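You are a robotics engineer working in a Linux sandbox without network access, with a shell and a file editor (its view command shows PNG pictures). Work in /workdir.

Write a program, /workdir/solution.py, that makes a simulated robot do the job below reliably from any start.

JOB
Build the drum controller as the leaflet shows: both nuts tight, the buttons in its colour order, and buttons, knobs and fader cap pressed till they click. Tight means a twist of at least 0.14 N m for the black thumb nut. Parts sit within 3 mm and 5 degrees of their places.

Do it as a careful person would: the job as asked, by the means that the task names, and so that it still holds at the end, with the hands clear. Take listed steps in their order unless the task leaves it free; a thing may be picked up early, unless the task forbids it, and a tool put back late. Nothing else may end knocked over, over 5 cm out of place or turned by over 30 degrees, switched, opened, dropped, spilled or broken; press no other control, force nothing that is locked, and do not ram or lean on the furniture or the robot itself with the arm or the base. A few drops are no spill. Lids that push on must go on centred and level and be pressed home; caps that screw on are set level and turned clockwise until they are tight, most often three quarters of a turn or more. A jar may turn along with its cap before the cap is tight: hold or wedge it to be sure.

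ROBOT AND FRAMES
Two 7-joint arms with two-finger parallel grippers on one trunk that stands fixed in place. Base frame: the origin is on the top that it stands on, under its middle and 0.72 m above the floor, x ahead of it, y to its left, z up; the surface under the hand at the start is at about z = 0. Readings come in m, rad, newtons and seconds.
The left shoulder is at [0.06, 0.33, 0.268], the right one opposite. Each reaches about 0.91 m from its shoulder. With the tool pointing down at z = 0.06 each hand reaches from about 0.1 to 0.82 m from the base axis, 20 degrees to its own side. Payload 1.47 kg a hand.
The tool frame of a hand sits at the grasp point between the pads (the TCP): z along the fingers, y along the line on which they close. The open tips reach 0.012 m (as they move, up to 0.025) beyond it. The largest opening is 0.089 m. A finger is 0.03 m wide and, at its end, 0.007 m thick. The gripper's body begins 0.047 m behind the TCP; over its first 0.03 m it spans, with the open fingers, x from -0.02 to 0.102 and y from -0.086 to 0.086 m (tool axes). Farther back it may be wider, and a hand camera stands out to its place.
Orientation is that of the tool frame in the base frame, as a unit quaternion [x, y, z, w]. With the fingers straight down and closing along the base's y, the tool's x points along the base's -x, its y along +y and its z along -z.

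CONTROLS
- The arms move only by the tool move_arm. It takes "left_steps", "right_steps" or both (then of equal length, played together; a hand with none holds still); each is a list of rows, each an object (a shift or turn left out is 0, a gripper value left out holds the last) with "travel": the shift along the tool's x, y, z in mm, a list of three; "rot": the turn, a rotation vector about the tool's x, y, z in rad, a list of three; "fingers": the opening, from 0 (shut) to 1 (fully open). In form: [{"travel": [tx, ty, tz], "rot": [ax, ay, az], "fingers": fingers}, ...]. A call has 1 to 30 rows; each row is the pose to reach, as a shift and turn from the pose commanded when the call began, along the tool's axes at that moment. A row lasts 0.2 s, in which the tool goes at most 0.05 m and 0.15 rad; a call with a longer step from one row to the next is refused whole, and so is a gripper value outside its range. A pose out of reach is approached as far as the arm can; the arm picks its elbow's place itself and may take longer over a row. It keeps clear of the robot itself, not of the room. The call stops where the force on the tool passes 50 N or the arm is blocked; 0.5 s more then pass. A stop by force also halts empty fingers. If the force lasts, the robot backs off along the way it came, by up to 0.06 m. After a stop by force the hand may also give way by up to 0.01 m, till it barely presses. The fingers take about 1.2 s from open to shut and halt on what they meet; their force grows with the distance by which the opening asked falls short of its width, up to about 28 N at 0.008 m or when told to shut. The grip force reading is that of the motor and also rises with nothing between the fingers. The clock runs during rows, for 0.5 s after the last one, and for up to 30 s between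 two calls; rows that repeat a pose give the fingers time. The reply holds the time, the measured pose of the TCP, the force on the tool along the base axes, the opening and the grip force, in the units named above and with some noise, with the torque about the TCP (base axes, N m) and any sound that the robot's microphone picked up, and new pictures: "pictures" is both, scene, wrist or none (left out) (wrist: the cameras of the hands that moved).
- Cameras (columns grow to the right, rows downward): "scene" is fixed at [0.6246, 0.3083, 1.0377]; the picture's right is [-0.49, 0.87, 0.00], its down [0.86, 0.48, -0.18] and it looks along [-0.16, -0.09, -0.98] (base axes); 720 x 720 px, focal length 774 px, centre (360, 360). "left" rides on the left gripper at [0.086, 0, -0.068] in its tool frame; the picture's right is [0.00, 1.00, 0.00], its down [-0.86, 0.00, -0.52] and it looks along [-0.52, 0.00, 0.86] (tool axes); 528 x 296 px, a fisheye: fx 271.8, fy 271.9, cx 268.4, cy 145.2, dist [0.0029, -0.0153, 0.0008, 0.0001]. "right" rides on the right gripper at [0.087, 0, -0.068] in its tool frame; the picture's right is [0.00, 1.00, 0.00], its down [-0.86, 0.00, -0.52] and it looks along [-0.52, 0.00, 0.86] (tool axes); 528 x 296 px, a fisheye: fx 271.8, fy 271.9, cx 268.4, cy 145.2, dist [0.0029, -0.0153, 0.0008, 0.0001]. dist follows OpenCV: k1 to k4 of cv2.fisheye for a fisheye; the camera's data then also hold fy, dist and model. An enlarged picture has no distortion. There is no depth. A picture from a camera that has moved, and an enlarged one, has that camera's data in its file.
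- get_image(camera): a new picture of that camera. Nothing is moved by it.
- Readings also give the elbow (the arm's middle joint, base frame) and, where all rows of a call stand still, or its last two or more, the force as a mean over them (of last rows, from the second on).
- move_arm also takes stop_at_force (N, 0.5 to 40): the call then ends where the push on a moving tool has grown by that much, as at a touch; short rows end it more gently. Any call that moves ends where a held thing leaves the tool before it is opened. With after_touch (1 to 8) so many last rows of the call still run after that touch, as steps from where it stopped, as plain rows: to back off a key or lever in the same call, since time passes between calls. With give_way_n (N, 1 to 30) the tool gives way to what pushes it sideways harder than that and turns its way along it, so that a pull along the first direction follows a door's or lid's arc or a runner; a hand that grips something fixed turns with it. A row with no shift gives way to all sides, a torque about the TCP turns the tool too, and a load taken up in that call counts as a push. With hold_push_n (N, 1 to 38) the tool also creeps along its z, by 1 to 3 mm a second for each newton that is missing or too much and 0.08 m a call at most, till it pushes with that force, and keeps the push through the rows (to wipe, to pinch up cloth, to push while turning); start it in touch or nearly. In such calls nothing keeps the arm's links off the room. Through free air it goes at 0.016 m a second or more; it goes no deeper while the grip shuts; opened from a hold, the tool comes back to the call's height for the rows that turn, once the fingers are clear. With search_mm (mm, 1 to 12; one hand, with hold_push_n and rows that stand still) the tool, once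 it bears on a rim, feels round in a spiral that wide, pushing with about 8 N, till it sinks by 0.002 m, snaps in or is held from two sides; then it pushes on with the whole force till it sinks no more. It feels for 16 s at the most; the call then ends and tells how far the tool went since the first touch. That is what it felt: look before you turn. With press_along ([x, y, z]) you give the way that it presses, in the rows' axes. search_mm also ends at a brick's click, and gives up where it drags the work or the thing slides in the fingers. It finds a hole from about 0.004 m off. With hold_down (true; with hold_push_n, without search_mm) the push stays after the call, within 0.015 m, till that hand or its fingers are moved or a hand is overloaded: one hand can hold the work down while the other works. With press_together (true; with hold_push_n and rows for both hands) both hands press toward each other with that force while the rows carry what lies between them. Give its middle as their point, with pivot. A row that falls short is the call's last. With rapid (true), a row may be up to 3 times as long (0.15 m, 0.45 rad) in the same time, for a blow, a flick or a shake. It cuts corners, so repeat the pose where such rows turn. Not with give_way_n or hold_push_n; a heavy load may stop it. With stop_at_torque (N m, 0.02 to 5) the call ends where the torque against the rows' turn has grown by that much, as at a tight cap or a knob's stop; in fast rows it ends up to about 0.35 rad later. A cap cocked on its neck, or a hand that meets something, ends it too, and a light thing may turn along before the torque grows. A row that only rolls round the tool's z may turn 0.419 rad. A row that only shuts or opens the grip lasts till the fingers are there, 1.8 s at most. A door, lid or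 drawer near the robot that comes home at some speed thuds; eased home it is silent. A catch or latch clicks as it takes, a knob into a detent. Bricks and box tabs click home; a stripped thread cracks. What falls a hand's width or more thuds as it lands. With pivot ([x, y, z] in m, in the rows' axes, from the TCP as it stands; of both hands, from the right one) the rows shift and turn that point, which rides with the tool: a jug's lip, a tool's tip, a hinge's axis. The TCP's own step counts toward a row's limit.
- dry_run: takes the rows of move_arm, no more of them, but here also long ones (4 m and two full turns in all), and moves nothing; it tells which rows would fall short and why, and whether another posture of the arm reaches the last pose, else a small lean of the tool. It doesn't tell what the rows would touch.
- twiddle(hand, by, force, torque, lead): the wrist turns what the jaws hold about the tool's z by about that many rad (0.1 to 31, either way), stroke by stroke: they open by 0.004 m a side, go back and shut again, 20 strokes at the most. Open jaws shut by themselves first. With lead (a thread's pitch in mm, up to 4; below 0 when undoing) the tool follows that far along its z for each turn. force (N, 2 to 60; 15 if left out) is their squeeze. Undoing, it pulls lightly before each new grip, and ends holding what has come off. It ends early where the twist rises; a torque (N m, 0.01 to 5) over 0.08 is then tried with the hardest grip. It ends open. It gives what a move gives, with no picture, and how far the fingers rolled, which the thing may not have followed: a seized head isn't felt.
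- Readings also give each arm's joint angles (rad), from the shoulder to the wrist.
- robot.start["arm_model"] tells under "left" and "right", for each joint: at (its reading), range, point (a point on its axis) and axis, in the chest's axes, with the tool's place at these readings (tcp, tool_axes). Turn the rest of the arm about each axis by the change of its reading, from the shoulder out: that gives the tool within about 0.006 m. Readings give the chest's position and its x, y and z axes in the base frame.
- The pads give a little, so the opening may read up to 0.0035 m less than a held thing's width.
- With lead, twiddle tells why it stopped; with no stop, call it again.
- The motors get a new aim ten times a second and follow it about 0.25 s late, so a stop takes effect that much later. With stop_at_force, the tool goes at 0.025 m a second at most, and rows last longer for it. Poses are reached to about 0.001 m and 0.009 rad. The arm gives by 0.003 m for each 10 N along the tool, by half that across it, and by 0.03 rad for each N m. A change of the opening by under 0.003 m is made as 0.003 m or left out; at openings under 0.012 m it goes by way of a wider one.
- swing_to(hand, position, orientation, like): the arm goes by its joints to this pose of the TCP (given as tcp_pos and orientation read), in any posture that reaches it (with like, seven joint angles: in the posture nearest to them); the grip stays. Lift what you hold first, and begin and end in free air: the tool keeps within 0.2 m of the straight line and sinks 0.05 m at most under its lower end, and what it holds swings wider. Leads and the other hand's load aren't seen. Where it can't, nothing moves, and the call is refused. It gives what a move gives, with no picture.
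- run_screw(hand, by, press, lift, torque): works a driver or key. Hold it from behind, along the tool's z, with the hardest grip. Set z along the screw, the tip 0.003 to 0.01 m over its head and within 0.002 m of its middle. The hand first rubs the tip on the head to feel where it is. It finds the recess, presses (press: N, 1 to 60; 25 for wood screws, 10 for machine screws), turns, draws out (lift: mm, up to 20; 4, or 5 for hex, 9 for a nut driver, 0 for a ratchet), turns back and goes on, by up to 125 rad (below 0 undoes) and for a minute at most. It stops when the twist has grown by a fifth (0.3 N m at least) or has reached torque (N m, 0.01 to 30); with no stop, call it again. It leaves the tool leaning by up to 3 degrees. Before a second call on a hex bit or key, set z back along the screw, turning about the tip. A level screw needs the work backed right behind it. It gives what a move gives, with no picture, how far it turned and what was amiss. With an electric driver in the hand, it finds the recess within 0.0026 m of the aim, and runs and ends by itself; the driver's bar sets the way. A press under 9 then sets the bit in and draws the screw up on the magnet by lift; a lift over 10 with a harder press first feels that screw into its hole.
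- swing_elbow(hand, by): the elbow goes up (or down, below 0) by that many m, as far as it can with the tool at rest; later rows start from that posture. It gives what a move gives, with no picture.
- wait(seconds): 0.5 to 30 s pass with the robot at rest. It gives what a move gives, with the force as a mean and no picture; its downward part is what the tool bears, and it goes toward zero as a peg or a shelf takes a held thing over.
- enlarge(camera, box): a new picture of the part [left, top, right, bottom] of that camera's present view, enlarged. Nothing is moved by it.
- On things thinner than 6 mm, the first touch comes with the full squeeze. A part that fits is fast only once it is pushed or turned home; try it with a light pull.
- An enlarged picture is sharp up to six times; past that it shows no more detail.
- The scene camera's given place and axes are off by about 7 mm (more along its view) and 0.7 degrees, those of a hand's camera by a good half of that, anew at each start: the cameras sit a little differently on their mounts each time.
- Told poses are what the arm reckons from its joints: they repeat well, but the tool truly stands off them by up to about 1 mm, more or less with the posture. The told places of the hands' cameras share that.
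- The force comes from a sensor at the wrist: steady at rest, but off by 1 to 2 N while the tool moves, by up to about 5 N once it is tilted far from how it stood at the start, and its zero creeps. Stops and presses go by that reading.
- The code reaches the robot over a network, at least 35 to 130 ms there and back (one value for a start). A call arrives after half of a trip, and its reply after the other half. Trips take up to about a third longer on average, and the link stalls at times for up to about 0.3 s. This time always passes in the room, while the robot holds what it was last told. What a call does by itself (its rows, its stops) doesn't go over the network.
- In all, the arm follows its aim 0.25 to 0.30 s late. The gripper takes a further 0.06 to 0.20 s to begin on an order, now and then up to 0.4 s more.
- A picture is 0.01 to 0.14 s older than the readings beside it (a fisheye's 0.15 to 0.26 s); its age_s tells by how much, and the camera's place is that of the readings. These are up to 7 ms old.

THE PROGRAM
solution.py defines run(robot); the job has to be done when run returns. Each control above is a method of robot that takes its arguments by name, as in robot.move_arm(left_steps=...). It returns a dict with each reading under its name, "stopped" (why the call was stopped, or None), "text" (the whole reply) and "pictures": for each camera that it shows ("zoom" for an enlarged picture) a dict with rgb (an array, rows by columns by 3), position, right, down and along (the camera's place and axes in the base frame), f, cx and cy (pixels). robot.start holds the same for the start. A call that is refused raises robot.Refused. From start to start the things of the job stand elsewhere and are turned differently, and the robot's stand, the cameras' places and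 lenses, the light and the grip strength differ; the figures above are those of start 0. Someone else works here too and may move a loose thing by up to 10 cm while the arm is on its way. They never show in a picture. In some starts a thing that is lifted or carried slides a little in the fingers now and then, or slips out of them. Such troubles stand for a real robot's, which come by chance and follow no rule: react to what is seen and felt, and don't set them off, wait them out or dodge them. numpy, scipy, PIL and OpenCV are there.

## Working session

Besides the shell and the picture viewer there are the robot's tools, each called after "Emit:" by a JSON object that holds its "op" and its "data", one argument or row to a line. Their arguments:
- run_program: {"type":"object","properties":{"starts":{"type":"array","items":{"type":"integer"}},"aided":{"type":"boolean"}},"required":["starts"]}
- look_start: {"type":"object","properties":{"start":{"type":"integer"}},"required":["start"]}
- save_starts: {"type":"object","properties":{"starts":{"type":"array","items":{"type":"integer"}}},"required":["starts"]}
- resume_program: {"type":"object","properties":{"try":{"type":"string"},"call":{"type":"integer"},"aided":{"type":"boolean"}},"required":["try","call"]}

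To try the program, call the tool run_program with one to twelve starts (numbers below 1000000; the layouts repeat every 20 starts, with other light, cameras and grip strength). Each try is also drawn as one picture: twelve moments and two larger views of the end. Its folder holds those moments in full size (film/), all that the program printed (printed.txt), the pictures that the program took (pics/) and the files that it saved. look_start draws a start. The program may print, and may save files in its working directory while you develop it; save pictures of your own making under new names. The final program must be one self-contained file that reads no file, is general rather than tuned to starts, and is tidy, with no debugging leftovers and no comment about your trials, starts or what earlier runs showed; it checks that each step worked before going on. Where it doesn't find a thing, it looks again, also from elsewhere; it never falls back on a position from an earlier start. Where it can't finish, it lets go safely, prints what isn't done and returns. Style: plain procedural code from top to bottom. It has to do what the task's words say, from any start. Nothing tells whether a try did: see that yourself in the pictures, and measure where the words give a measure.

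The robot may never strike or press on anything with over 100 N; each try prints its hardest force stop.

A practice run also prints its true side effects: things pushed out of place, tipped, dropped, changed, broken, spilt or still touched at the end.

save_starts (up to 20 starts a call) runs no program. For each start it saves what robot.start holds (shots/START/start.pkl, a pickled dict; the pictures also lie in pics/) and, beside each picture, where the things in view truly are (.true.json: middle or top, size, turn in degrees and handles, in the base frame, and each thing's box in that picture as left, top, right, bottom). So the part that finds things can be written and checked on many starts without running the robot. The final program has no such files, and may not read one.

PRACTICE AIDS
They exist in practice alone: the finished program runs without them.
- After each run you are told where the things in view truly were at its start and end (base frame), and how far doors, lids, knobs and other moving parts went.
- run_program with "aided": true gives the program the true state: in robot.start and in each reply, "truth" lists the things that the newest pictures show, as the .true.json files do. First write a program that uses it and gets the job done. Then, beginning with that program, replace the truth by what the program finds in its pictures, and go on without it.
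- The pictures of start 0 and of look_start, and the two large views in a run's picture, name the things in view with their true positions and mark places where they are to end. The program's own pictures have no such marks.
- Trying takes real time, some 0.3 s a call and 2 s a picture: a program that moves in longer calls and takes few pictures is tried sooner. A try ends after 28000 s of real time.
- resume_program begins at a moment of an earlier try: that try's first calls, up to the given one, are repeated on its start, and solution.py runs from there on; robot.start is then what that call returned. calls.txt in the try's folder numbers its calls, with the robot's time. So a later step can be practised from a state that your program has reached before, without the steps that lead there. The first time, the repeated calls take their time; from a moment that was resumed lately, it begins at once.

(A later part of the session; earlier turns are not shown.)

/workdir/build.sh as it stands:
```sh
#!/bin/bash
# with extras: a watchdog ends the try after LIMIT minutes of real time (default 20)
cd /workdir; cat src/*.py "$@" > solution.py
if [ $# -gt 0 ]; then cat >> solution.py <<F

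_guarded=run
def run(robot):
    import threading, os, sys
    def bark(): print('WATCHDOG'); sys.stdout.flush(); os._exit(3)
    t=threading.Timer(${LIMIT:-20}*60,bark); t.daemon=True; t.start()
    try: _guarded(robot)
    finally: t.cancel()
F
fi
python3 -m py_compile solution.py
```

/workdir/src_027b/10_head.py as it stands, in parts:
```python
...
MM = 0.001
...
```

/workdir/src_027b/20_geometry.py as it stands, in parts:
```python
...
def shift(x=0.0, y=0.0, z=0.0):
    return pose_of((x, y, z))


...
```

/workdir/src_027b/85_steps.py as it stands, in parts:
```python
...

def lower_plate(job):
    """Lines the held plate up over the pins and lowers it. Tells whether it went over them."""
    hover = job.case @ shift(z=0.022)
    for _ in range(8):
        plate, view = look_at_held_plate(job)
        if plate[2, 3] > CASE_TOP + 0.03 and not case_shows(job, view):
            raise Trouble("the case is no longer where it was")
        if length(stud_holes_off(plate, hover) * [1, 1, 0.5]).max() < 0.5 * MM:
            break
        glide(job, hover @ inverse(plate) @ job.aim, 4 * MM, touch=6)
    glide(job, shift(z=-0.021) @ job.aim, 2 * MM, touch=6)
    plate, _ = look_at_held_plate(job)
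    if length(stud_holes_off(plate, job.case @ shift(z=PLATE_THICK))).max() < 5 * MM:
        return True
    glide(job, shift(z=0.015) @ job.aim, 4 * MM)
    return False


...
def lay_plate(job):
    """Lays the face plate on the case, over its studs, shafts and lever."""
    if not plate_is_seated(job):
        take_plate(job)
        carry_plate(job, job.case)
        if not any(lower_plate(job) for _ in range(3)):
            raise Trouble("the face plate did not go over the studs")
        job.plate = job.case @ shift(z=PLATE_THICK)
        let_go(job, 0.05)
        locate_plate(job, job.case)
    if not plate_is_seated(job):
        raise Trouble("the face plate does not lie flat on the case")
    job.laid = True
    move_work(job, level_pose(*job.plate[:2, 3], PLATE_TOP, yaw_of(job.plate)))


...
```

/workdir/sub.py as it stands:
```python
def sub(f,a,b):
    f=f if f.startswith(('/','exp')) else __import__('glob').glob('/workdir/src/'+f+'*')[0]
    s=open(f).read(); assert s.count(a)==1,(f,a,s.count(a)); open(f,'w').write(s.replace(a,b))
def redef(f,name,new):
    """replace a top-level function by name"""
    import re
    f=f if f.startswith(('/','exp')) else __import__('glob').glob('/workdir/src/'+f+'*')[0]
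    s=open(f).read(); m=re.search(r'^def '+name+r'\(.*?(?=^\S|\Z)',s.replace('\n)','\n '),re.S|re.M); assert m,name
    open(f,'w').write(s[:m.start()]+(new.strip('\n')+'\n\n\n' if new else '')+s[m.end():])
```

View /workdir/pics/pl9.png

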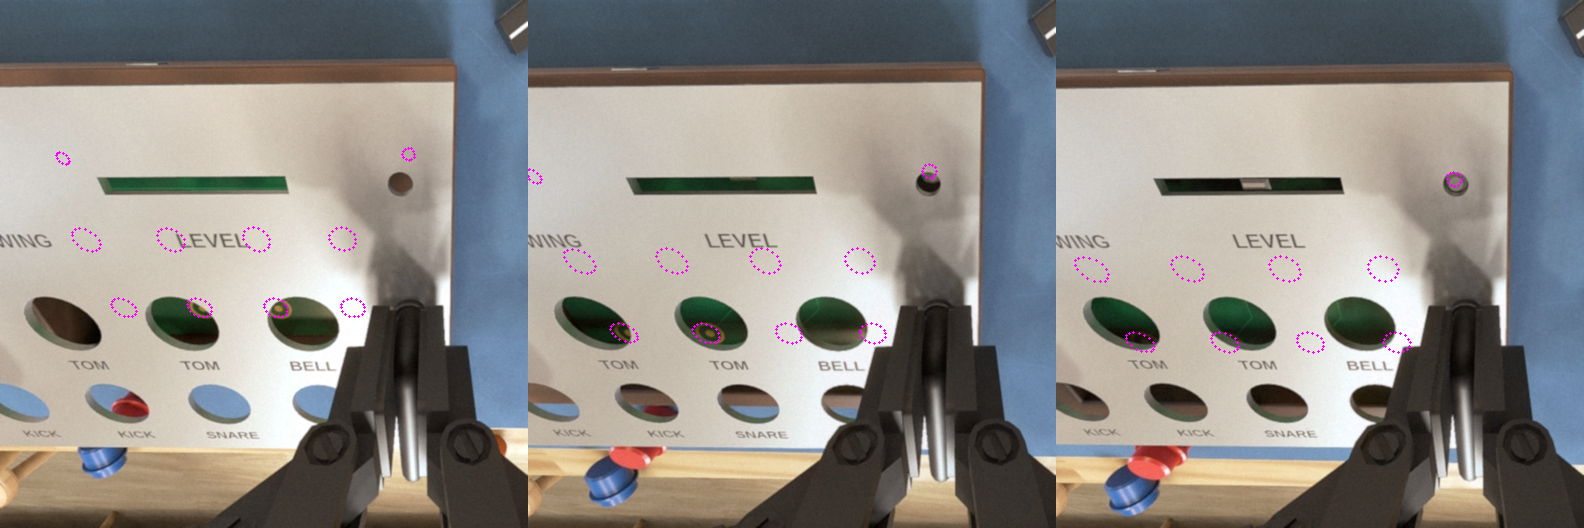

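```bash
cd /workdir && for r in 024_start60 024_start61 024_start63 027_start75; do echo == $r; awk '/ lay_plate/{p=1} /fit_small_part/{p=0} p' runs/$r/log.txt | cut -c1-150 | grep -v "^.*locate_plate" | head -42 | awk '/fit_loose/{last=$0; next} {if(last) print last; last=""; print}'; done
```

```text
== 024_start60
  28   36.0  lay_plate 
  28   36.0   take_plate 
  37   51.0    fit_loose_plate -> 0.89 [-0.29 -1.18 -1.84] [-0.1  -1.14  0.69] [e[0.5  1.43 0.01] t1] w8.0 f28
  37   51.0   @@@@ inject
  41   56.5   lower_plate 
  42   58.1    !! TROUBLE in lower_plate : the thing slipped in the fingers
  42   58.1  recover 
  54   83.7    fit_loose_plate -> 0.96 [-13.06   7.69 -35.67] [ 0.23 -0.04  1.82] [e[0.32 1.64 0.53] t0] w9.9 f0
  57   92.3   calibrate_camera 
 102  151.4   take_stock 
 112  172.4    inspect -> (1.00) black thumb nut [326. 337.  11.] t89 s0.68 [black thumb nut e[0.53 0.28 0.17] t90]
 118  183.0    inspect -> (1.00) orange knob [208. 117.  18.] t0 s0.80 [orange encoder knob e[-0.02 -0.23 -0.45] t0]
 118  183.0   take_stock -> 13 parts
 118  183.0  lay_plate 
 118  183.0   take_plate 
 127  197.7    fit_loose_plate -> 0.89 [-0.52 -1.15 -2.04] [-0.33 -1.12  0.62] [e[0.68 0.53 0.16] t1] w8.0 f28
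 128  199.9   lower_plate 
 133  204.9    fit_loose_plate -> 0.99 [-0.41 -0.5   0.09] [-0.15 -0.13  0.05] [e[0.85 1.   1.07] t0] w8.0 f28
 134  204.9    * move_arm {'stop_at_force': 6} tcp [411.2 145.8  78.6] F [0.0, -0.3, -2.0] w 0.008   stopped in row 11 (left hand): touch
 141  216.4    fit_loose_plate -> 0.91 [ -1.64   1.09 -13.6 ] [0.14 0.01 1.14] [e[-0.42  0.17  0.6 ] t0] w17.6 f0
 141  216.4  END real 292
== 024_start61
  29   39.2  lay_plate 
  29   39.2   take_plate 
  38   55.1    fit_loose_plate -> 0.90 [-0.59  0.16 -1.71] [-0.03 -1.22  0.15] [e[ 0.17  0.84 -0.55] t2] w7.9 f28
  39   58.2   @@@@ inject
  43   63.9   lower_plate 
  44   65.5    !! TROUBLE in lower_plate : the thing slipped in the fingers
  44   65.5  recover 
  50   73.5    fit_loose_plate -> 0.95 [-2.88  1.19 -7.33] [ 0.22 -3.23  0.35] [e[ 0.04  0.06 -0.15] t4] w9.9 f0
  92  136.5   take_stock 
 102  163.5    inspect -> (0.51) black fader cap [798. 189.  15.] t91 s0.17 
 111  178.3    inspect -> (1.00) white button [531. 368.  13.] t82 s0.75 [white drum button e[-0.31  0.89 -1.24] t82]
 122  197.1    inspect -> (1.00) black fader cap [334.  28.  10.] t18 s0.76 [fader cap e[-0.07  1.28 -0.72] t18]
 128  207.3    inspect -> (1.00) green button [111. 168.  15.] t0 s0.76 [green drum button e[-0.37 -0.59  0.3 ] t0]
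 128  207.3   take_stock -> 13 parts
 128  207.3  lay_plate 
 128  207.3   take_plate 
 138  221.5    fit_loose_plate -> 0.97 [-0.97 -0.36 -1.3 ] [ 0.11 -0.77 -0.01] [e[-0.47  0.77 -0.65] t1] w7.9 f28
 139  222.7   lower_plate 
 147  230.7    fit_loose_plate -> 0.95 [0.32 0.01 0.13] [-0.01 -0.05  0.1 ] [e[-0.56  0.62 -0.21] t0] w7.9 f28
 148  230.7    * move_arm {'stop_at_force': 6} tcp [363.7 168.8  77.2] F [0.7, 0.1, -2.0] w 0.0079   stopped in row 11 (left hand): touch
 155  243.0    fit_loose_plate -> 0.91 [ -3.36   0.78 -14.94] [0.13 0.26 0.98] [e[-0.33  1.03 -0.74] t0] w17.6 f0
 155  243.0  END real 324
== 024_start63
  28   37.4  lay_plate 
  28   37.4   take_plate 
  37   52.4    fit_loose_plate -> 0.85 [-0.52 -0.91 -2.08] [ 0.01 -1.04  0.43] [e[0.31 0.48 0.26] t1] w8.0 f28
  37   52.4   @@@@ inject
  42   59.7   lower_plate 
  43   61.3    !! TROUBLE in lower_plate : the thing slipped in the fingers
  43   61.3  recover 
  52   78.4    fit_loose_plate -> 0.97 [-2.03 -0.9  -4.3 ] [ 7.24 -0.16 -0.42] [e[0.22 0.95 0.8 ] t7] w10.0 f0
  96  142.5   take_stock 
 107  172.5    inspect -> (0.71) black thumb nut [650. 116.  59.] t167 s0.26 
 113  183.7    inspect -> (1.00) orange knob [270. 321.  18.] t0 s0.74 [orange encoder knob e[-0.01 -0.12 -0.45] t0]
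 119  194.3    inspect -> (1.00) yellow button [218. 129.  24.] t0 s0.72 [yellow drum button e[0.95 0.23 0.3 ] t0]
 126  203.6    inspect -> (1.00) black thumb nut [193. 221.   7.] t0 s0.57 [black thumb nut e[ 0.16  0.64 -0.03] t0]
 126  203.6   take_stock -> 13 parts
 126  203.6  lay_plate 
 126  203.6   take_plate 
 135  217.3    fit_loose_plate -> 0.94 [-0.22 -1.71 -4.16] [-0.08 -1.79  1.  ] [e[-0.16  0.69  0.26] t2] w8.0 f28
 136  218.7   lower_plate 
 158  243.4    fit_loose_plate -> 0.82 [ -1.86   1.36 -13.83] [0.21 0.17 1.01] [e[0.58 0.54 0.37] t0] w17.6 f0
 158  243.4  END real 345
== 027_start75
 147  228.8  lay_plate 
 147  228.8   take_plate 
 157  244.0    fit_loose_plate -> 0.88 [-0.43 -0.59 -1.96] [ 0.09 -1.18  0.43] [e[-0.07  0.45 -0.05] t1] w8.0 f28
 158  246.3   lower_plate 
 175  261.5    fit_loose_plate -> 0.98 [-0.29  0.07  0.34] [-0.09  0.07  0.02] [e[ 0.12  0.04 -0.07] t0] w8.0 f28
 176  261.5    * move_arm {'stop_at_force': 6} tcp [410.2 163.3  89.3] F [0.5, -0.2, -2.7] w 0.008   stopped in row 7 (left hand): touch
 178  265.3    fit_loose_plate -> 1.00 [-0.05 -0.24 -0.13] [ 0.88 -0.04  0.1 ] [e[ 0.21 -0.24  0.49] t1] w8.0 f28
 179  266.8   lower_plate 
 196  281.2    fit_loose_plate -> 0.99 [-0.17 -0.08  0.27] [-0.01 -0.03  0.02] [e[-0.29  0.06  0.65] t0] w8.0 f28
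 197  281.2    * move_arm {'stop_at_force': 6} tcp [410.  163.5  78.1] F [0.4, -0.4, -2.4] w 0.008   stopped in row 11 (left hand): touch
```

```bash
cd /workdir && cat src/40_motion*
```

```text
# ---------------------------------------------------------------- moving the hand

def command(job, name, **arguments):
    """Calls a control of the robot and keeps its readings and what it heard."""
    try:
        reply = getattr(job.robot, name)(**arguments)
    except job.robot.Refused as refusal:
        raise Trouble(f"the robot refused a call ({refusal})") from None
    if "left_tcp_pos" in reply:
        job.reading = reply
    job.sounds += str(reply.get("heard", ""))
    return reply


def tool_pose(job):
    axes = Rotation.from_quat(job.reading["left_orientation"]).as_matrix()
    return pose_of(job.reading["left_tcp_pos"], axes)


def joint_angles(job):
    return np.array(job.reading["left_joint angles"])


def opening(job):
    return job.reading["left_width"]


def rest(job, seconds=1.0):
    """Lets the arm settle. Gives the upward force on the tool."""
    return command(job, "wait", seconds=seconds)["left_wrist_force"][2]


def set_fingers(job, width):
    share = float(np.clip(width / FULL_OPENING, 0, 1))
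    return command(job, "move_arm", left_steps=[{"fingers": share}])


def rows_toward(start, goal, pace):
    step = inverse(start) @ goal
    way, twist = step[:3, 3], rotation_vector(step[:3, :3])
    count = int(np.clip(np.ceil(max(length(way) / pace, length(twist) / 0.1)), 1, 30))
    return [{"travel": (way / MM * share).tolist(), "rot": (twist * share).tolist()}
            for share in np.arange(1, count + 1) / count]


def glide(job, goal, pace=0.02, touch=None):
    """Moves the tool straight to a pose. Tells whether a force stopped it on the way."""
    if length(job.aim[:3, 3] - tool_pose(job)[:3, 3]) > 4 * MM:
        job.aim = tool_pose(job)
    guard = {} if touch is None else {"stop_at_force": touch}
    reply = command(job, "move_arm", left_steps=rows_toward(job.aim, goal, pace), **guard)
    job.aim = tool_pose(job) if reply["stopped"] else goal
    return bool(reply["stopped"])


def feel_toward(job, goal, pace, force):
    """Glides until the tool is stopped twice in one place, since a jolt may pass for a touch.
    Tells whether it met something."""
    for _ in range(6):
        start = job.aim
        if not glide(job, goal, pace, force):
            return False
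        if length((job.aim - start)[:3, 3]) < 1.5 * MM:
            break
    return True


def swing_arm(job, hand, joints, tool):
    """Swings an arm by its joints. Tells whether it was stopped."""
    quaternion = Rotation.from_matrix(tool[:3, :3]).as_quat()
    reply = command(job, "swing_to", hand=hand, position=tool[:3, 3].tolist(),
                    orientation=quaternion.tolist(), like=joints.tolist())
    return bool(reply["stopped"])


def swing(job, joints, goal, halvings=4):
    """Swings the arm to a tool pose in a posture. Where the robot finds no way, the way is
    halved, and with a load its shortest pieces are glided along."""
    try:
        stopped = swing_arm(job, "left", joints, goal)
    except Trouble:
        if halvings > 0:
            middle = (joint_angles(job) + joints) / 2
            swing(job, middle, pose_at(job.arm, middle), halvings - 1)
            swing(job, joints, goal, halvings - 1)
            return
        if job.held is None and job.plate_grip is None:
            raise
        stopped = feel_toward(job, goal, 0.01, 8)
    job.aim = tool_pose(job) if stopped else goal
    if stopped:
        raise Trouble("the arm was stopped on its way")


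def way_is_clear(job, solids, start, end, load):
    """Whether the arm keeps its distance between two postures; near them it may be closer."""
    joints = start + np.linspace(0, 1, 40)[:, None] * (end - start)
    tools = forward(job.arm, joints)[0]
    room = np.minimum.reduce([finger_room(solids, tools, opening(job)),
                              hand_room(solids, tools, opening(job)),
                              arm_room(job, solids, joints),
                              clearance(solids, carried(tools, load)).min(1)])
    ramp = np.linspace(-3, 60, 40) * MM
    needed = np.minimum(room[0] + ramp, room[-1] + ramp[::-1])
    return np.all(room > np.minimum(needed, 0.015))


def posture_near(job, joints, tool):
    return solve_joints(job.arm, tool[None], joints[None], rounds=10)[0][0]


def raised(job, joints, height):
    """A posture near the given one with the tool that much higher."""
    return posture_near(job, joints, shift(z=height) @ pose_at(job.arm, joints))


def travel(job, goal, joints=None, load=np.zeros((1, 3))):
    """Swings the tool to a pose in free air, over what stands between. The load is points in
    the tool frame."""
    solids = obstacles(job)
    if joints is None:
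        (joints,), (cost,) = postures(job, goal[None], solids)
        if not np.isfinite(cost):
            raise Trouble("a pose is out of reach")
    now = joint_angles(job)
    middle = (now + joints) / 2
    ways = [[now, joints]]
    for height in (0.03, 0.06, 0.1, 0.15, 0.22):
        first, last = raised(job, now, height), raised(job, joints, height)
        ways += [[now, raised(job, middle, height), joints], [now, first, joints],
                 [now, last, joints], [now, first, last, joints]]
    for way in ways:
        if all(way_is_clear(job, solids, a, b, load) for a, b in zip(way, way[1:])):
            break
    else:
        raise Trouble("no clear way leads to a pose")
    stops = []
    for a, b in zip(way, way[1:]):
        pieces = int(np.ceil(np.abs(b - a)[:6].max() / 1.2 + 1e-6))
        stops += [a + (b - a) * (i + 1) / pieces for i in range(pieces)]
    for stop in stops[:-1]:
        swing(job, stop, pose_at(job.arm, stop))
    swing(job, joints, goal)


def park_right_arm(job):
    """Lifts the right hand over the leaflet and turns that arm away from the work."""
    arm = read_arm(job.robot.start, "right")
    tool = shift(z=max(0.42 - arm.tool[2, 3], 0)) @ arm.tool
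    command(job, "move_arm", right_steps=rows_toward(arm.tool, tool, 0.03))
    joints = np.array(job.reading["right_joint angles"])
    reach = tool[:3, 3] - arm.point[0]
    joints[0] -= (np.arctan2(reach[1], reach[0]) + 0.2) * arm.axis[0, 2]
    swing_arm(job, "right", joints, pose_at(arm, joints))
```

```bash
cd /workdir && python3 - <<'E'
from sub import *
sub('85','''def lower_plate(job):
    """Lines the held plate up over the pins and lowers it. Tells whether it went over them."""
    hover = job.case @ shift(z=0.022)
''','''def lower_plate(job, aside):
    """Lines the held plate up over the pins, or that far aside, and lowers it. Tells whether it
    went over them."""
    hover = job.case @ shift(*aside, 0.022)
''')
sub('85','''        if not any(lower_plate(job) for _ in range(3)):
''','''        asides = [(0, 0), (0, MM), (0, -MM), (MM, 0), (-MM, 0)]
        if not any(lower_plate(job, aside) for aside in asides):
''')
E
python3 lint.py; for f in runs/027*/log.txt; do r=$(echo $f | cut -d/ -f2); [ $r = 027_start77 -o $r = 027_start79 ] && continue; grep -H "TROUBLE\|END" $f | cut -d/ -f2- | cut -c1-150; done
```

```text
unused: set()
command undefined {'refusal'}
persist undefined {'trouble'}
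lines 2275 long 0
027_start72/log.txt: 521 1144.0     !! TROUBLE in take_hold : the button is no longer where it was
027_start72/log.txt: 751 1505.2  END real 2265
027_start73/log.txt: 697 1321.5  END real 2058
027_start74/log.txt: 181  295.7    !! TROUBLE in take_hold : the thumb nut is no longer where it was
027_start74/log.txt: 749 1546.9  END real 2332
027_start75/log.txt: 674 1298.6  END real 2020
027_start76/log.txt: 774 1463.9  END real 2130
027_start78/log.txt: 683 1375.0  END real 2034
027_start80/log.txt: 578 1180.1  END real 1900
027_start81/log.txt: 670 1264.3  END real 1963
027_start82/log.txt: 728 1416.4  END real 2149
027_start83/log.txt: 650 1267.2  END real 1984
```

```bash
cd /workdir && cat src/20* src/30* src/35*
```

```text
# ---------------------------------------------------------------- geometry

def pose_of(position=(0, 0, 0), axes=np.eye(3)):
    pose = np.eye(4)
    pose[:3, :3] = axes
    pose[:3, 3] = position
    return pose


def turn(x=0.0, y=0.0, z=0.0):
    """The pose that turns by this rotation vector."""
    return pose_of(axes=cv2.Rodrigues(np.array([x, y, z], float))[0])


def shift(x=0.0, y=0.0, z=0.0):
    return pose_of((x, y, z))


def level_pose(x, y, z, yaw):
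    return shift(x, y, z) @ turn(z=yaw)


def yaw_of(pose):
    return np.arctan2(pose[1, 0], pose[0, 0])


def inverse(pose):
    return np.linalg.inv(pose)


def placed(pose, points):
    """Points of a frame, in the frame in which its pose is given."""
    return np.asarray(points) @ pose[:3, :3].T + pose[:3, 3]


def at_height(points, z):
    points = np.asarray(points, float)
    return np.concatenate([points, np.full(points.shape[:-1] + (1,), z)], -1)


def length(vectors):
    return np.linalg.norm(vectors, axis=-1)


def unit(vectors):
    return vectors / np.maximum(length(vectors), 1e-12)[..., None]


def rotation_vector(axes):
    return Rotation.from_matrix(axes).as_rotvec()


def angles(count):
    return np.arange(count) * 2 * np.pi / count


def circle(count):
    return np.stack([np.cos(angles(count)), np.sin(angles(count))], 1)


def hand_down(yaw, lean=0.0):
    """A hand that points down with its camera toward yaw, its fingers leaning that way."""
    return turn(z=yaw) @ turn(x=np.pi) @ turn(y=lean)


# ---------------------------------------------------------------- arm model and obstacles

def read_arm(start, hand):
    model = start["arm_model"][hand]
    chest = pose_of(start["chest position"], np.transpose(start["chest axes"]))
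    axis = unit(np.array(model["axis"]) @ chest[:3, :3].T)
    cross = np.array([np.cross(np.eye(3), a) for a in axis])
    tool = Rotation.from_matrix(np.transpose(model["tool_axes"])).as_matrix()
    return SimpleNamespace(at=np.array(model["at"]), limits=np.array(model["range"]), axis=axis,
                           cross=cross, point=placed(chest, model["point"]),
                           tool=chest @ pose_of(model["tcp"], tool))


def forward(arm, joints):
    """For rows of joint angles: the tool poses, and the axes and points of the joints."""
    link = np.tile(np.eye(4), (len(joints), 1, 1))
    axes, points = [], []
    for i in range(7):
        axes.append(link[:, :3, :3] @ arm.axis[i])
        points.append(link[:, :3, :3] @ arm.point[i] + link[:, :3, 3])
        angle = (joints[:, i] - arm.at[i])[:, None, None]
        step = np.tile(np.eye(4), (len(joints), 1, 1))
        step[:, :3, :3] += (np.sin(angle) * arm.cross[i]
                            + (1 - np.cos(angle)) * (arm.cross[i] @ arm.cross[i]))
        step[:, :3, 3] = arm.point[i] - step[:, :3, :3] @ arm.point[i]
        link = link @ step
    return link @ arm.tool, np.stack(axes, 1), np.stack(points, 1)


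def pose_at(arm, joints):
    return forward(arm, joints[None])[0][0]


def solve_joints(arm, tools, seeds, rounds=40):
    """Joint angles near the seeds that reach the tool poses, and which of them do."""
    joints = seeds.copy()
    low, high = arm.limits[:, 0] + 0.1, arm.limits[:, 1] - 0.1
    for i in range(rounds):
        reached, axes, points = forward(arm, joints)
        twist = rotation_vector(tools[:, :3, :3] @ reached[:, :3, :3].transpose(0, 2, 1))
        error = np.hstack([tools[:, :3, 3] - reached[:, :3, 3], 0.25 * twist])
        jacobian = np.concatenate([np.cross(axes, reached[:, None, :3, 3] - points),
                                   0.25 * axes], 2)
        square = jacobian.transpose(0, 2, 1) @ jacobian + 1e-4 * np.eye(6)
        upright = -0.2 * joints * [0, 0, 1, 0, 0.3, 0, 0] * (i < rounds - 10)
        wanted = error - np.einsum("nij,ni->nj", jacobian, upright)
        step = upright + (jacobian @ np.linalg.solve(square, wanted[..., None]))[..., 0]
        joints += step / np.maximum(1, np.abs(step).max(1, keepdims=True) / 0.4)
        joints[:, :6] = np.clip(joints[:, :6], low[:6], high[:6])
        joints[:, 6] = (joints[:, 6] + np.pi) % (2 * np.pi) - np.pi
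    return joints, (length(error) < 0.5 * MM) & (np.abs(joints[:, 6]) < high[6] - 0.1)


def fingertip(width):
    """How far the fingertips reach beyond the TCP at this opening."""
    return np.sqrt(0.055 ** 2 - (width / 2 - 0.009) ** 2) - 0.030


def finger_points(width):
    """Points on the fingers in the tool frame, those of their tips first."""
    points = []
    for back in (0, 0.003, 0.007, 0.012, 0.019, 0.028, 0.04):
        for x in np.linspace(-0.015, 0.015, 9 if back < 0.01 else 5):
            for y in (width / 2, width / 2 + 0.007 + 0.15 * back):
                points += [(x, side * y, fingertip(width) - back) for side in (-1, 1)]
    return np.array(points)


def hand_balls(width):
    """Balls (x, y, z, radius) in the tool frame that cover the hand behind its fingers."""
    balls = [(0.097, 0, -0.078, 0.021), (0.07, 0, -0.10, 0.012),
             (0, 0, -0.15, 0.042), (0, 0, -0.19, 0.046)]
    for side in (-1, 1):
        balls += [(0, side * (width / 2 + 0.019), fingertip(width) - 0.05, 0.014),
                  (0, side * (width / 2 + 0.032), -0.048, 0.016)]
        balls += [(-0.05, side * 0.012, z, 0.009) for z in (-0.086, -0.111)]
    balls += [(x, y, z, 0.02) for x in (-0.014, 0.016) for y in (-0.034, 0, 0.034)
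              for z in (-0.066, -0.105)]
    return np.array(balls)


def arm_balls(arm, joints):
    """Middles and radii of balls that cover the elbow, the forearm and the wrist."""
    tools, axes, points = forward(arm, joints)
    elbow, wrist = points[:, 3], points[:, 5]
    forearm = axes[:, 4] * np.sign(np.sum(axes[:, 4] * (elbow - wrist), 1))[:, None]
    middles = [elbow, wrist + 0.29 * forearm, wrist + 0.2 * forearm, wrist + 0.1 * forearm, wrist,
               tools[:, :3, 3] - 0.245 * tools[:, :3, 2]]
    return np.stack(middles, 1), np.array([0.09, 0.07, 0.06, 0.075, 0.075, 0.055])


def box(pose, low, high):
    """A solid is the inverse of its pose, its half sizes, and whether it is round."""
    low, high = np.array(low), np.array(high)
    return inverse(pose @ shift(*(low + high) / 2)), (high - low) / 2, False


def slab(pose, half, depth):
    """A box that hangs under the plane z = 0 of a pose."""
    return box(pose, (-half[0], -half[1], -depth), (*half, 0))


def cylinder(pose, radius, low, high):
    half = np.array([radius, (high - low) / 2])
    return inverse(pose @ shift(z=(low + high) / 2)), half, True


def solid_corners(solid, margin):
    to_solid, half, is_round = solid
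    half = half + margin
    rim = half[0] * circle(16) if is_round else half[:2] * [(1, 1), (1, -1), (-1, 1), (-1, -1)]
    corners = np.vstack([at_height(rim, -half[-1]), at_height(rim, half[-1])])
    return placed(inverse(to_solid), corners)


def clearance(solids, points):
    """The distance from each point to the nearest solid, below zero inside one."""
    nearest = np.full(points.shape[:-1], np.inf)
    for to_solid, half, is_round in solids:
        local = np.abs(placed(to_solid, points))
        if is_round:
            local = np.stack([np.hypot(local[..., 0], local[..., 1]), local[..., 2]], -1)
        outside = local - half
        nearest = np.minimum(nearest, length(np.maximum(outside, 0))
                             + np.minimum(outside.max(-1), 0))
    return nearest


def carried(tools, points):
    """Points of the tool frame, in the base frame, for each of several tool poses."""
    return points @ tools[:, :3, :3].transpose(0, 2, 1) + tools[:, None, :3, 3]


def finger_room(solids, tools, width):
    return clearance(solids, carried(tools, finger_points(width))).min(1)


def hand_room(solids, tools, width):
    balls = hand_balls(width)
    return (clearance(solids, carried(tools, balls[:, :3])) - balls[:, 3]).min(1)


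def arm_room(job, solids, joints):
    middles, radii = arm_balls(job.arm, joints)
    return (clearance(solids, middles) - radii).min(1)


def postures(job, tools, solids):
    """The best posture for each tool pose, and its cost, infinite where there is none."""
    wrist = tools[:, :3, 3] - 0.245 * tools[:, :3, 2] - job.arm.point[0]
    best, costs = np.zeros((len(tools), 7)), np.full(len(tools), np.inf)
    for forearm_roll in (0.0, 1.2, -1.2):
        seeds = np.tile([0, 0.2, 0, 1.9, forearm_roll, 0.9, 0], (len(tools), 1))
        seeds[:, 0] = np.arctan2(wrist[:, 1], wrist[:, 0]) * job.arm.axis[0, 2]
        joints, reached = solve_joints(job.arm, tools, seeds)
        size = np.abs(joints)
        cost = (0.5 * size[:, 2] ** 2 + 0.25 * size[:, 4] ** 2 + 0.04 * size[:, 6] ** 2
                + 4 * np.maximum(size[:, 6] - 2.4, 0) + 4 * np.maximum(0.9 - joints[:, 3], 0)
                + 4 * np.maximum(joints[:, 3] - 2.85, 0) + np.maximum(size[:, 0] - 1.4, 0))
        cost[~reached | (joints[:, 3] < 0.55) | (arm_room(job, solids, joints) < 0.005)] = np.inf
        best[cost < costs] = joints[cost < costs]
        costs = np.minimum(cost, costs)
    return best, costs


def plate_solids(plate):
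    return [slab(plate, PLATE_HALF, PLATE_THICK)] + handle_solids(plate)


def handle_solids(plate):
    return [box(plate, (x - 0.0045, -0.061, 0), (x + 0.0045, 0.009, 0.028))
            for x in (-HANDLE_X, HANDLE_X)]


def pin_solids(case):
    return [cylinder(case @ shift(*pin), 0.004, 0, 0.015) for pin in (*STUDS, *SHAFTS, LEVER)]


def large_solids(job):
    """The space behind the robot, its trunk, the arm's column, the leaflet, case and plate."""
    column = shift(*job.arm.point[0, :2])
    solids = [box(np.eye(4), (-2, -2, 0), (-0.2, 2, 2)),
              cylinder(np.eye(4), 0.07, 0, 1),
              cylinder(column, 0.065, 0, 0.02),
              cylinder(column, 0.052, 0, 0.16),
              cylinder(column, 0.068, 0.16, 0.34)]
    if job.leaflet is not None:
        solids.append(job.leaflet)
    if job.case is not None:
        solids += [slab(job.case, CASE_HALF, 0.04)] + pin_solids(job.case)
    if job.plate is not None:
        solids += plate_solids(job.plate)
    return solids


def leaflet_solid(foot, left, right):
    return box(foot @ turn(x=-LEAFLET_LEAN), (left, 0, 0), (right, 0.3, 0.335))


def rail_solids(job):
    return [box(job.board, (x - 0.007, -0.05, 0), (x + 0.007, 0.1, RAIL_TOP - BOARD_TOP))
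            for x in RAILS_X]


def supports(job):
    """The table, the board with its rails, and the large things."""
    solids = [box(np.eye(4), (-2, -2, -1), (2, 2, 0))] + large_solids(job)
    if job.board is not None:
        solids += [slab(job.board, BOARD_HALF, 0.03)] + rail_solids(job)
    return solids


def obstacles(job, without=None):
    """Everything known to stand in the hand's way, but for one part."""
    return supports(job) + part_solids(job.parts + job.fitted, without)
```

```bash
cd /workdir && cat src/75*; ./build.sh && tail -5 solution.py && grep -c "" solution.py && grep -n "open(\|pickle\|truth\|print(" solution.py
```

```text
# ---------------------------------------------------------------- planning grasps

def turn_onto(start, goal, short=0.0):
    """The least turn from one direction to another, stopping short by an angle."""
    angle = np.arccos(np.clip(start @ goal, -1, 1))
    return turn(*unit(np.cross(start, goal)) * (angle - short))


def shortfall(room, wanted):
    """A cost that is 0 with the room wanted and grows to 1 with none."""
    return np.clip(1 - room / wanted, 0, None) ** 2


def obstacles_near(job, tools, distance, without):
    points = tools[:, :3, 3]
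    return [solid for solid in obstacles(job, without)
            if clearance([solid], points).min() < distance]


def rate_tools(job, tools, width, without):
    """Postures and costs for tool poses close to things, the cost infinite where one won't do."""
    room = hand_room(obstacles_near(job, tools, 0.3, without), tools, width)
    joints, costs = np.zeros((len(tools), 7)), np.full(len(tools), np.inf)
    free = room > 2 * MM
    if free.any():
        joints[free], costs[free] = postures(job, tools[free], obstacles(job, without))
    return joints, costs + 3 * shortfall(room, 0.012)


def finger_cost(job, tools, width, without):
    near = obstacles_near(job, tools, 0.08, without)
    room = np.minimum(finger_room(near, tools, width),
                      finger_room(near, tools, width + SPARE_OPENING))
    return np.where(room > MM, 3 * shortfall(room, 4 * MM), np.inf)


def grip_from_above(shape, yaw):
    """The tool's pose in the frame of a part that it holds from above."""
    height, width = shape.grip
    return shift(z=height) @ hand_down(yaw) @ shift(z=-fingertip(width))


def plan_grasp(job, part):
    """A grasp from straight above on an upright part, or None."""
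    if tilt_of(part.pose) > DEG:
        return None
    width = part.shape.grip[1]
    tools = np.array([part.pose @ grip_from_above(part.shape, yaw)
                      for yaw in angles(2 if part.shape is CAP else 36)])
    joints, costs = rate_tools(job, tools, width + SPARE_OPENING, part)
    costs += finger_cost(job, tools, width, part)
    best = costs.argmin()
    if np.isfinite(costs[best]):
        return SimpleNamespace(tool=tools[best], joints=joints[best], width=width, cost=costs[best])
    return None


def closing_lines(part):
    """The near-level directions along which the jaws can close on a part, each with the width
    there and points, midway between the jaws, at which the pads would bear."""
    shape, axes = part.shape, part.pose[:3, :3]
    heights = np.linspace(*shape.waist, 5)
    if shape is CAP:
        end_face = [(x, 0, z) for x in (-0.0065, 0, 0.0065) for z in heights]
        side_face = [(0, y, z) for y in (-0.0105, 0, 0.0105) for z in heights]
        lines = [(axes[:, 1], 0.022, end_face), (axes[:, 0], 0.014, side_face)]
    else:
        level = unit(np.cross(UP, axes[:, 2] + 1e-6 * axes[:, 0]))
        diameter = 2 * shape.corners[:, 0].max()
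        lines = [(placed(turn(*angle * axes[:, 2]), level), diameter, np.outer(heights, UP))
                 for angle in angles(12) / 2]
        end_face = at_height(length(shape.pieces[0][:, :2]).min() * circle(12), shape.height / 2)
        lines.append((axes[:, 2], shape.height, end_face))
    return [(side * line, width, placed(part.pose, points)) for line, width, points in lines
            for side in (-1, 1) if abs(line[2]) < 0.55]


def righting_turns(part, line):
    """The turns after which a part may be let go, each with a cost. A part that lies may be left
    to tip the last of the way, and one on its head is first laid on its side. Where there is
    no room for either, it is moved as it is."""
    axis, tilt = part.pose[:3, 2], tilt_of(part.pose)
    if tilt < 55 * DEG:
        return [(turn_onto(axis, UP), 0)]
    turns = [(np.eye(4), 60 if part.moved else 15)]
    if abs(line @ axis) > 0.5:
        return turns
    if tilt < 125 * DEG:
        return turns + [(turn_onto(axis, UP, short * DEG), (short / 15) ** 2)
                        for short in (0, 10, 15, 20)]
    flank = unit(np.cross(line, axis))
    return turns + [(turn_onto(side * flank, UP, short * DEG), (short / 8) ** 2)
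                    for side in (-1, 1) for short in (0, 8)]


def lean_cost(tool):
    lean = np.pi - tilt_of(tool)
    return lean ** 2 + (max(lean - 52 * DEG, 0) / (8 * DEG)) ** 2


def leaning_tools(part):
    """Tool poses at all leans with the fingertips at the middle of a part, each with the width
    between the jaws and the points at which the pads would bear."""
    leaning = []
    for line, width, points in closing_lines(part):
        down = unit(line * line[2] - UP)
        upright = pose_of(points.mean(0), np.transpose([np.cross(line, down), line, down]))
        leaning += [(upright @ turn(y=lean * DEG) @ shift(z=-fingertip(width)), width, points)
                    for lean in range(-40, 61, 5)]
    return leaning


def holds_around(tool, width, points):
    """Poses near that of the tool in which the pads cover these points, and their costs."""
    tools = np.tile(tool, (len(PAD_SHIFTS), 1, 1))
    tools[:, :3, 3] = placed(tool, PAD_SHIFTS)
    on_pad = carried(inverse(tools), points)
    inside = np.minimum(fingertip(width) - on_pad[..., 2], 0.015 - np.abs(on_pad[..., 0]))
    costs = (12 * shortfall(inside.max(1), 6 * MM)
             + 2 * shortfall(np.clip(inside, 0, 6 * MM).mean(1), 6 * MM))
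    firm = inside.max(1) > 2.5 * MM
    return tools[firm], costs[firm]


def drops_from(tools, width, corners):
    """How far a part with these corners must drop because the hand reaches lower than it."""
    tips = np.vstack([finger_points(width)[:36], finger_points(width + SPARE_OPENING)[:36]])
    balls = hand_balls(width + SPARE_OPENING)
    lowest = np.minimum(carried(tools, tips)[..., 2].min(1) - 1.2 * MM,
                        (carried(tools, balls[:, :3])[..., 2] - balls[:, 3]).min(1) - 8 * MM)
    return np.maximum(corners[:, 2].min() - lowest, 0)


def possible_moves(job, part):
    """Groups of grasps in reach that share a lean and a righting turn, with their costs."""
    leaning = leaning_tools(part)
    joints, reach_costs = rate_tools(job, np.array([tool for tool, _, _ in leaning]), 0.035, part)
    moves = []
    for i in np.flatnonzero(np.isfinite(reach_costs)):
        tool, width, points = leaning[i]
        tools, hold_costs = holds_around(tool, width, points)
        for righting, tipping_cost in righting_turns(part, tool[:3, 1]):
            corners = placed(righting @ part.pose, part.shape.corners)
            drops = drops_from(righting @ tools, width, corners)
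            costs = (reach_costs[i] + hold_costs + tipping_cost + (drops / (3 * MM)) ** 2
                     + lean_cost(tool) + lean_cost(righting @ tool))
            low = drops < 7 * MM
            if low.any():
                moves.append(SimpleNamespace(tools=tools[low], costs=costs[low], drops=drops[low],
                                             righting=righting, joints=joints[i], width=width))
    return moves


def plan_moves(job, part):
    """Ways to take a part at any lean and to set it down the right way up, the best first."""
    chosen = []
    for move in sorted(possible_moves(job, part), key=lambda move: move.costs.min()):
        if sum(other.cost < move.costs.min() for other in chosen) >= 6:
            break
        costs = move.costs + finger_cost(job, move.tools, move.width, part)
        best = costs.argmin()
        move.tool, move.drop, move.cost = move.tools[best], move.drops[best], costs[best]
        if np.isfinite(move.cost):
            chosen.append(move)
    return sorted(chosen, key=lambda move: move.cost)


def free_spots(job, part):
    """Places on the board, in easy reach, with the most room around them."""
    spots = grid_on(job.board, np.subtract(BOARD_HALF, 0.045), 0.015).reshape(-1, 3)
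    reach = length((spots - job.arm.point[0])[:, :2])
    spots = spots[(reach > 0.27) & (reach < 0.62)]
    solids = large_solids(job) + rail_solids(job) + part_solids(job.parts, part)
    room = clearance(solids, spots + 0.012 * UP)
    chosen = []
    while len(chosen) < 10 and room.max() > 0.03:
        chosen.append((spots[room.argmax()], room.max()))
        room[length(spots - chosen[-1][0]) < 0.025] = 0
    return chosen


def plan_setting_down(job, part, move):
    """Where and how turned the tool lets go of a part that it moves, or None."""
    pose = move.righting @ part.pose
    foot = placed(pose, part.shape.corners)[:, 2].min()
    middle = placed(pose, part.shape.middle)
    tool = shift(*-middle[:2], move.drop - foot) @ move.righting @ move.tool
    spots = free_spots(job, part)
    if not spots:
        return None
    tools = np.array([turned for spot, _ in spots for turned in shift(*spot) @ all_round(tool, 18)])
    joints, costs = rate_tools(job, tools, move.width + SPARE_OPENING, part)
    costs += finger_cost(job, tools, move.width, part)
    costs += np.repeat([8 * shortfall(room, 0.07) for _, room in spots], 18)
    best = costs.argmin()
    if np.isfinite(costs[best]):
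        return SimpleNamespace(tool=tools[best], joints=joints[best], cost=costs[best])
    return None


    if steps:
        give_up(job)
        print("Not done: " + "; ".join(step[0] for step in steps) + ".")
    else:
        print("The drum controller is built.")
2275
2247:            print(f"Mishap: {trouble}.")
2273:        print("Not done: " + "; ".join(step[0] for step in steps) + ".")
2275:        print("The drum controller is built.")
```

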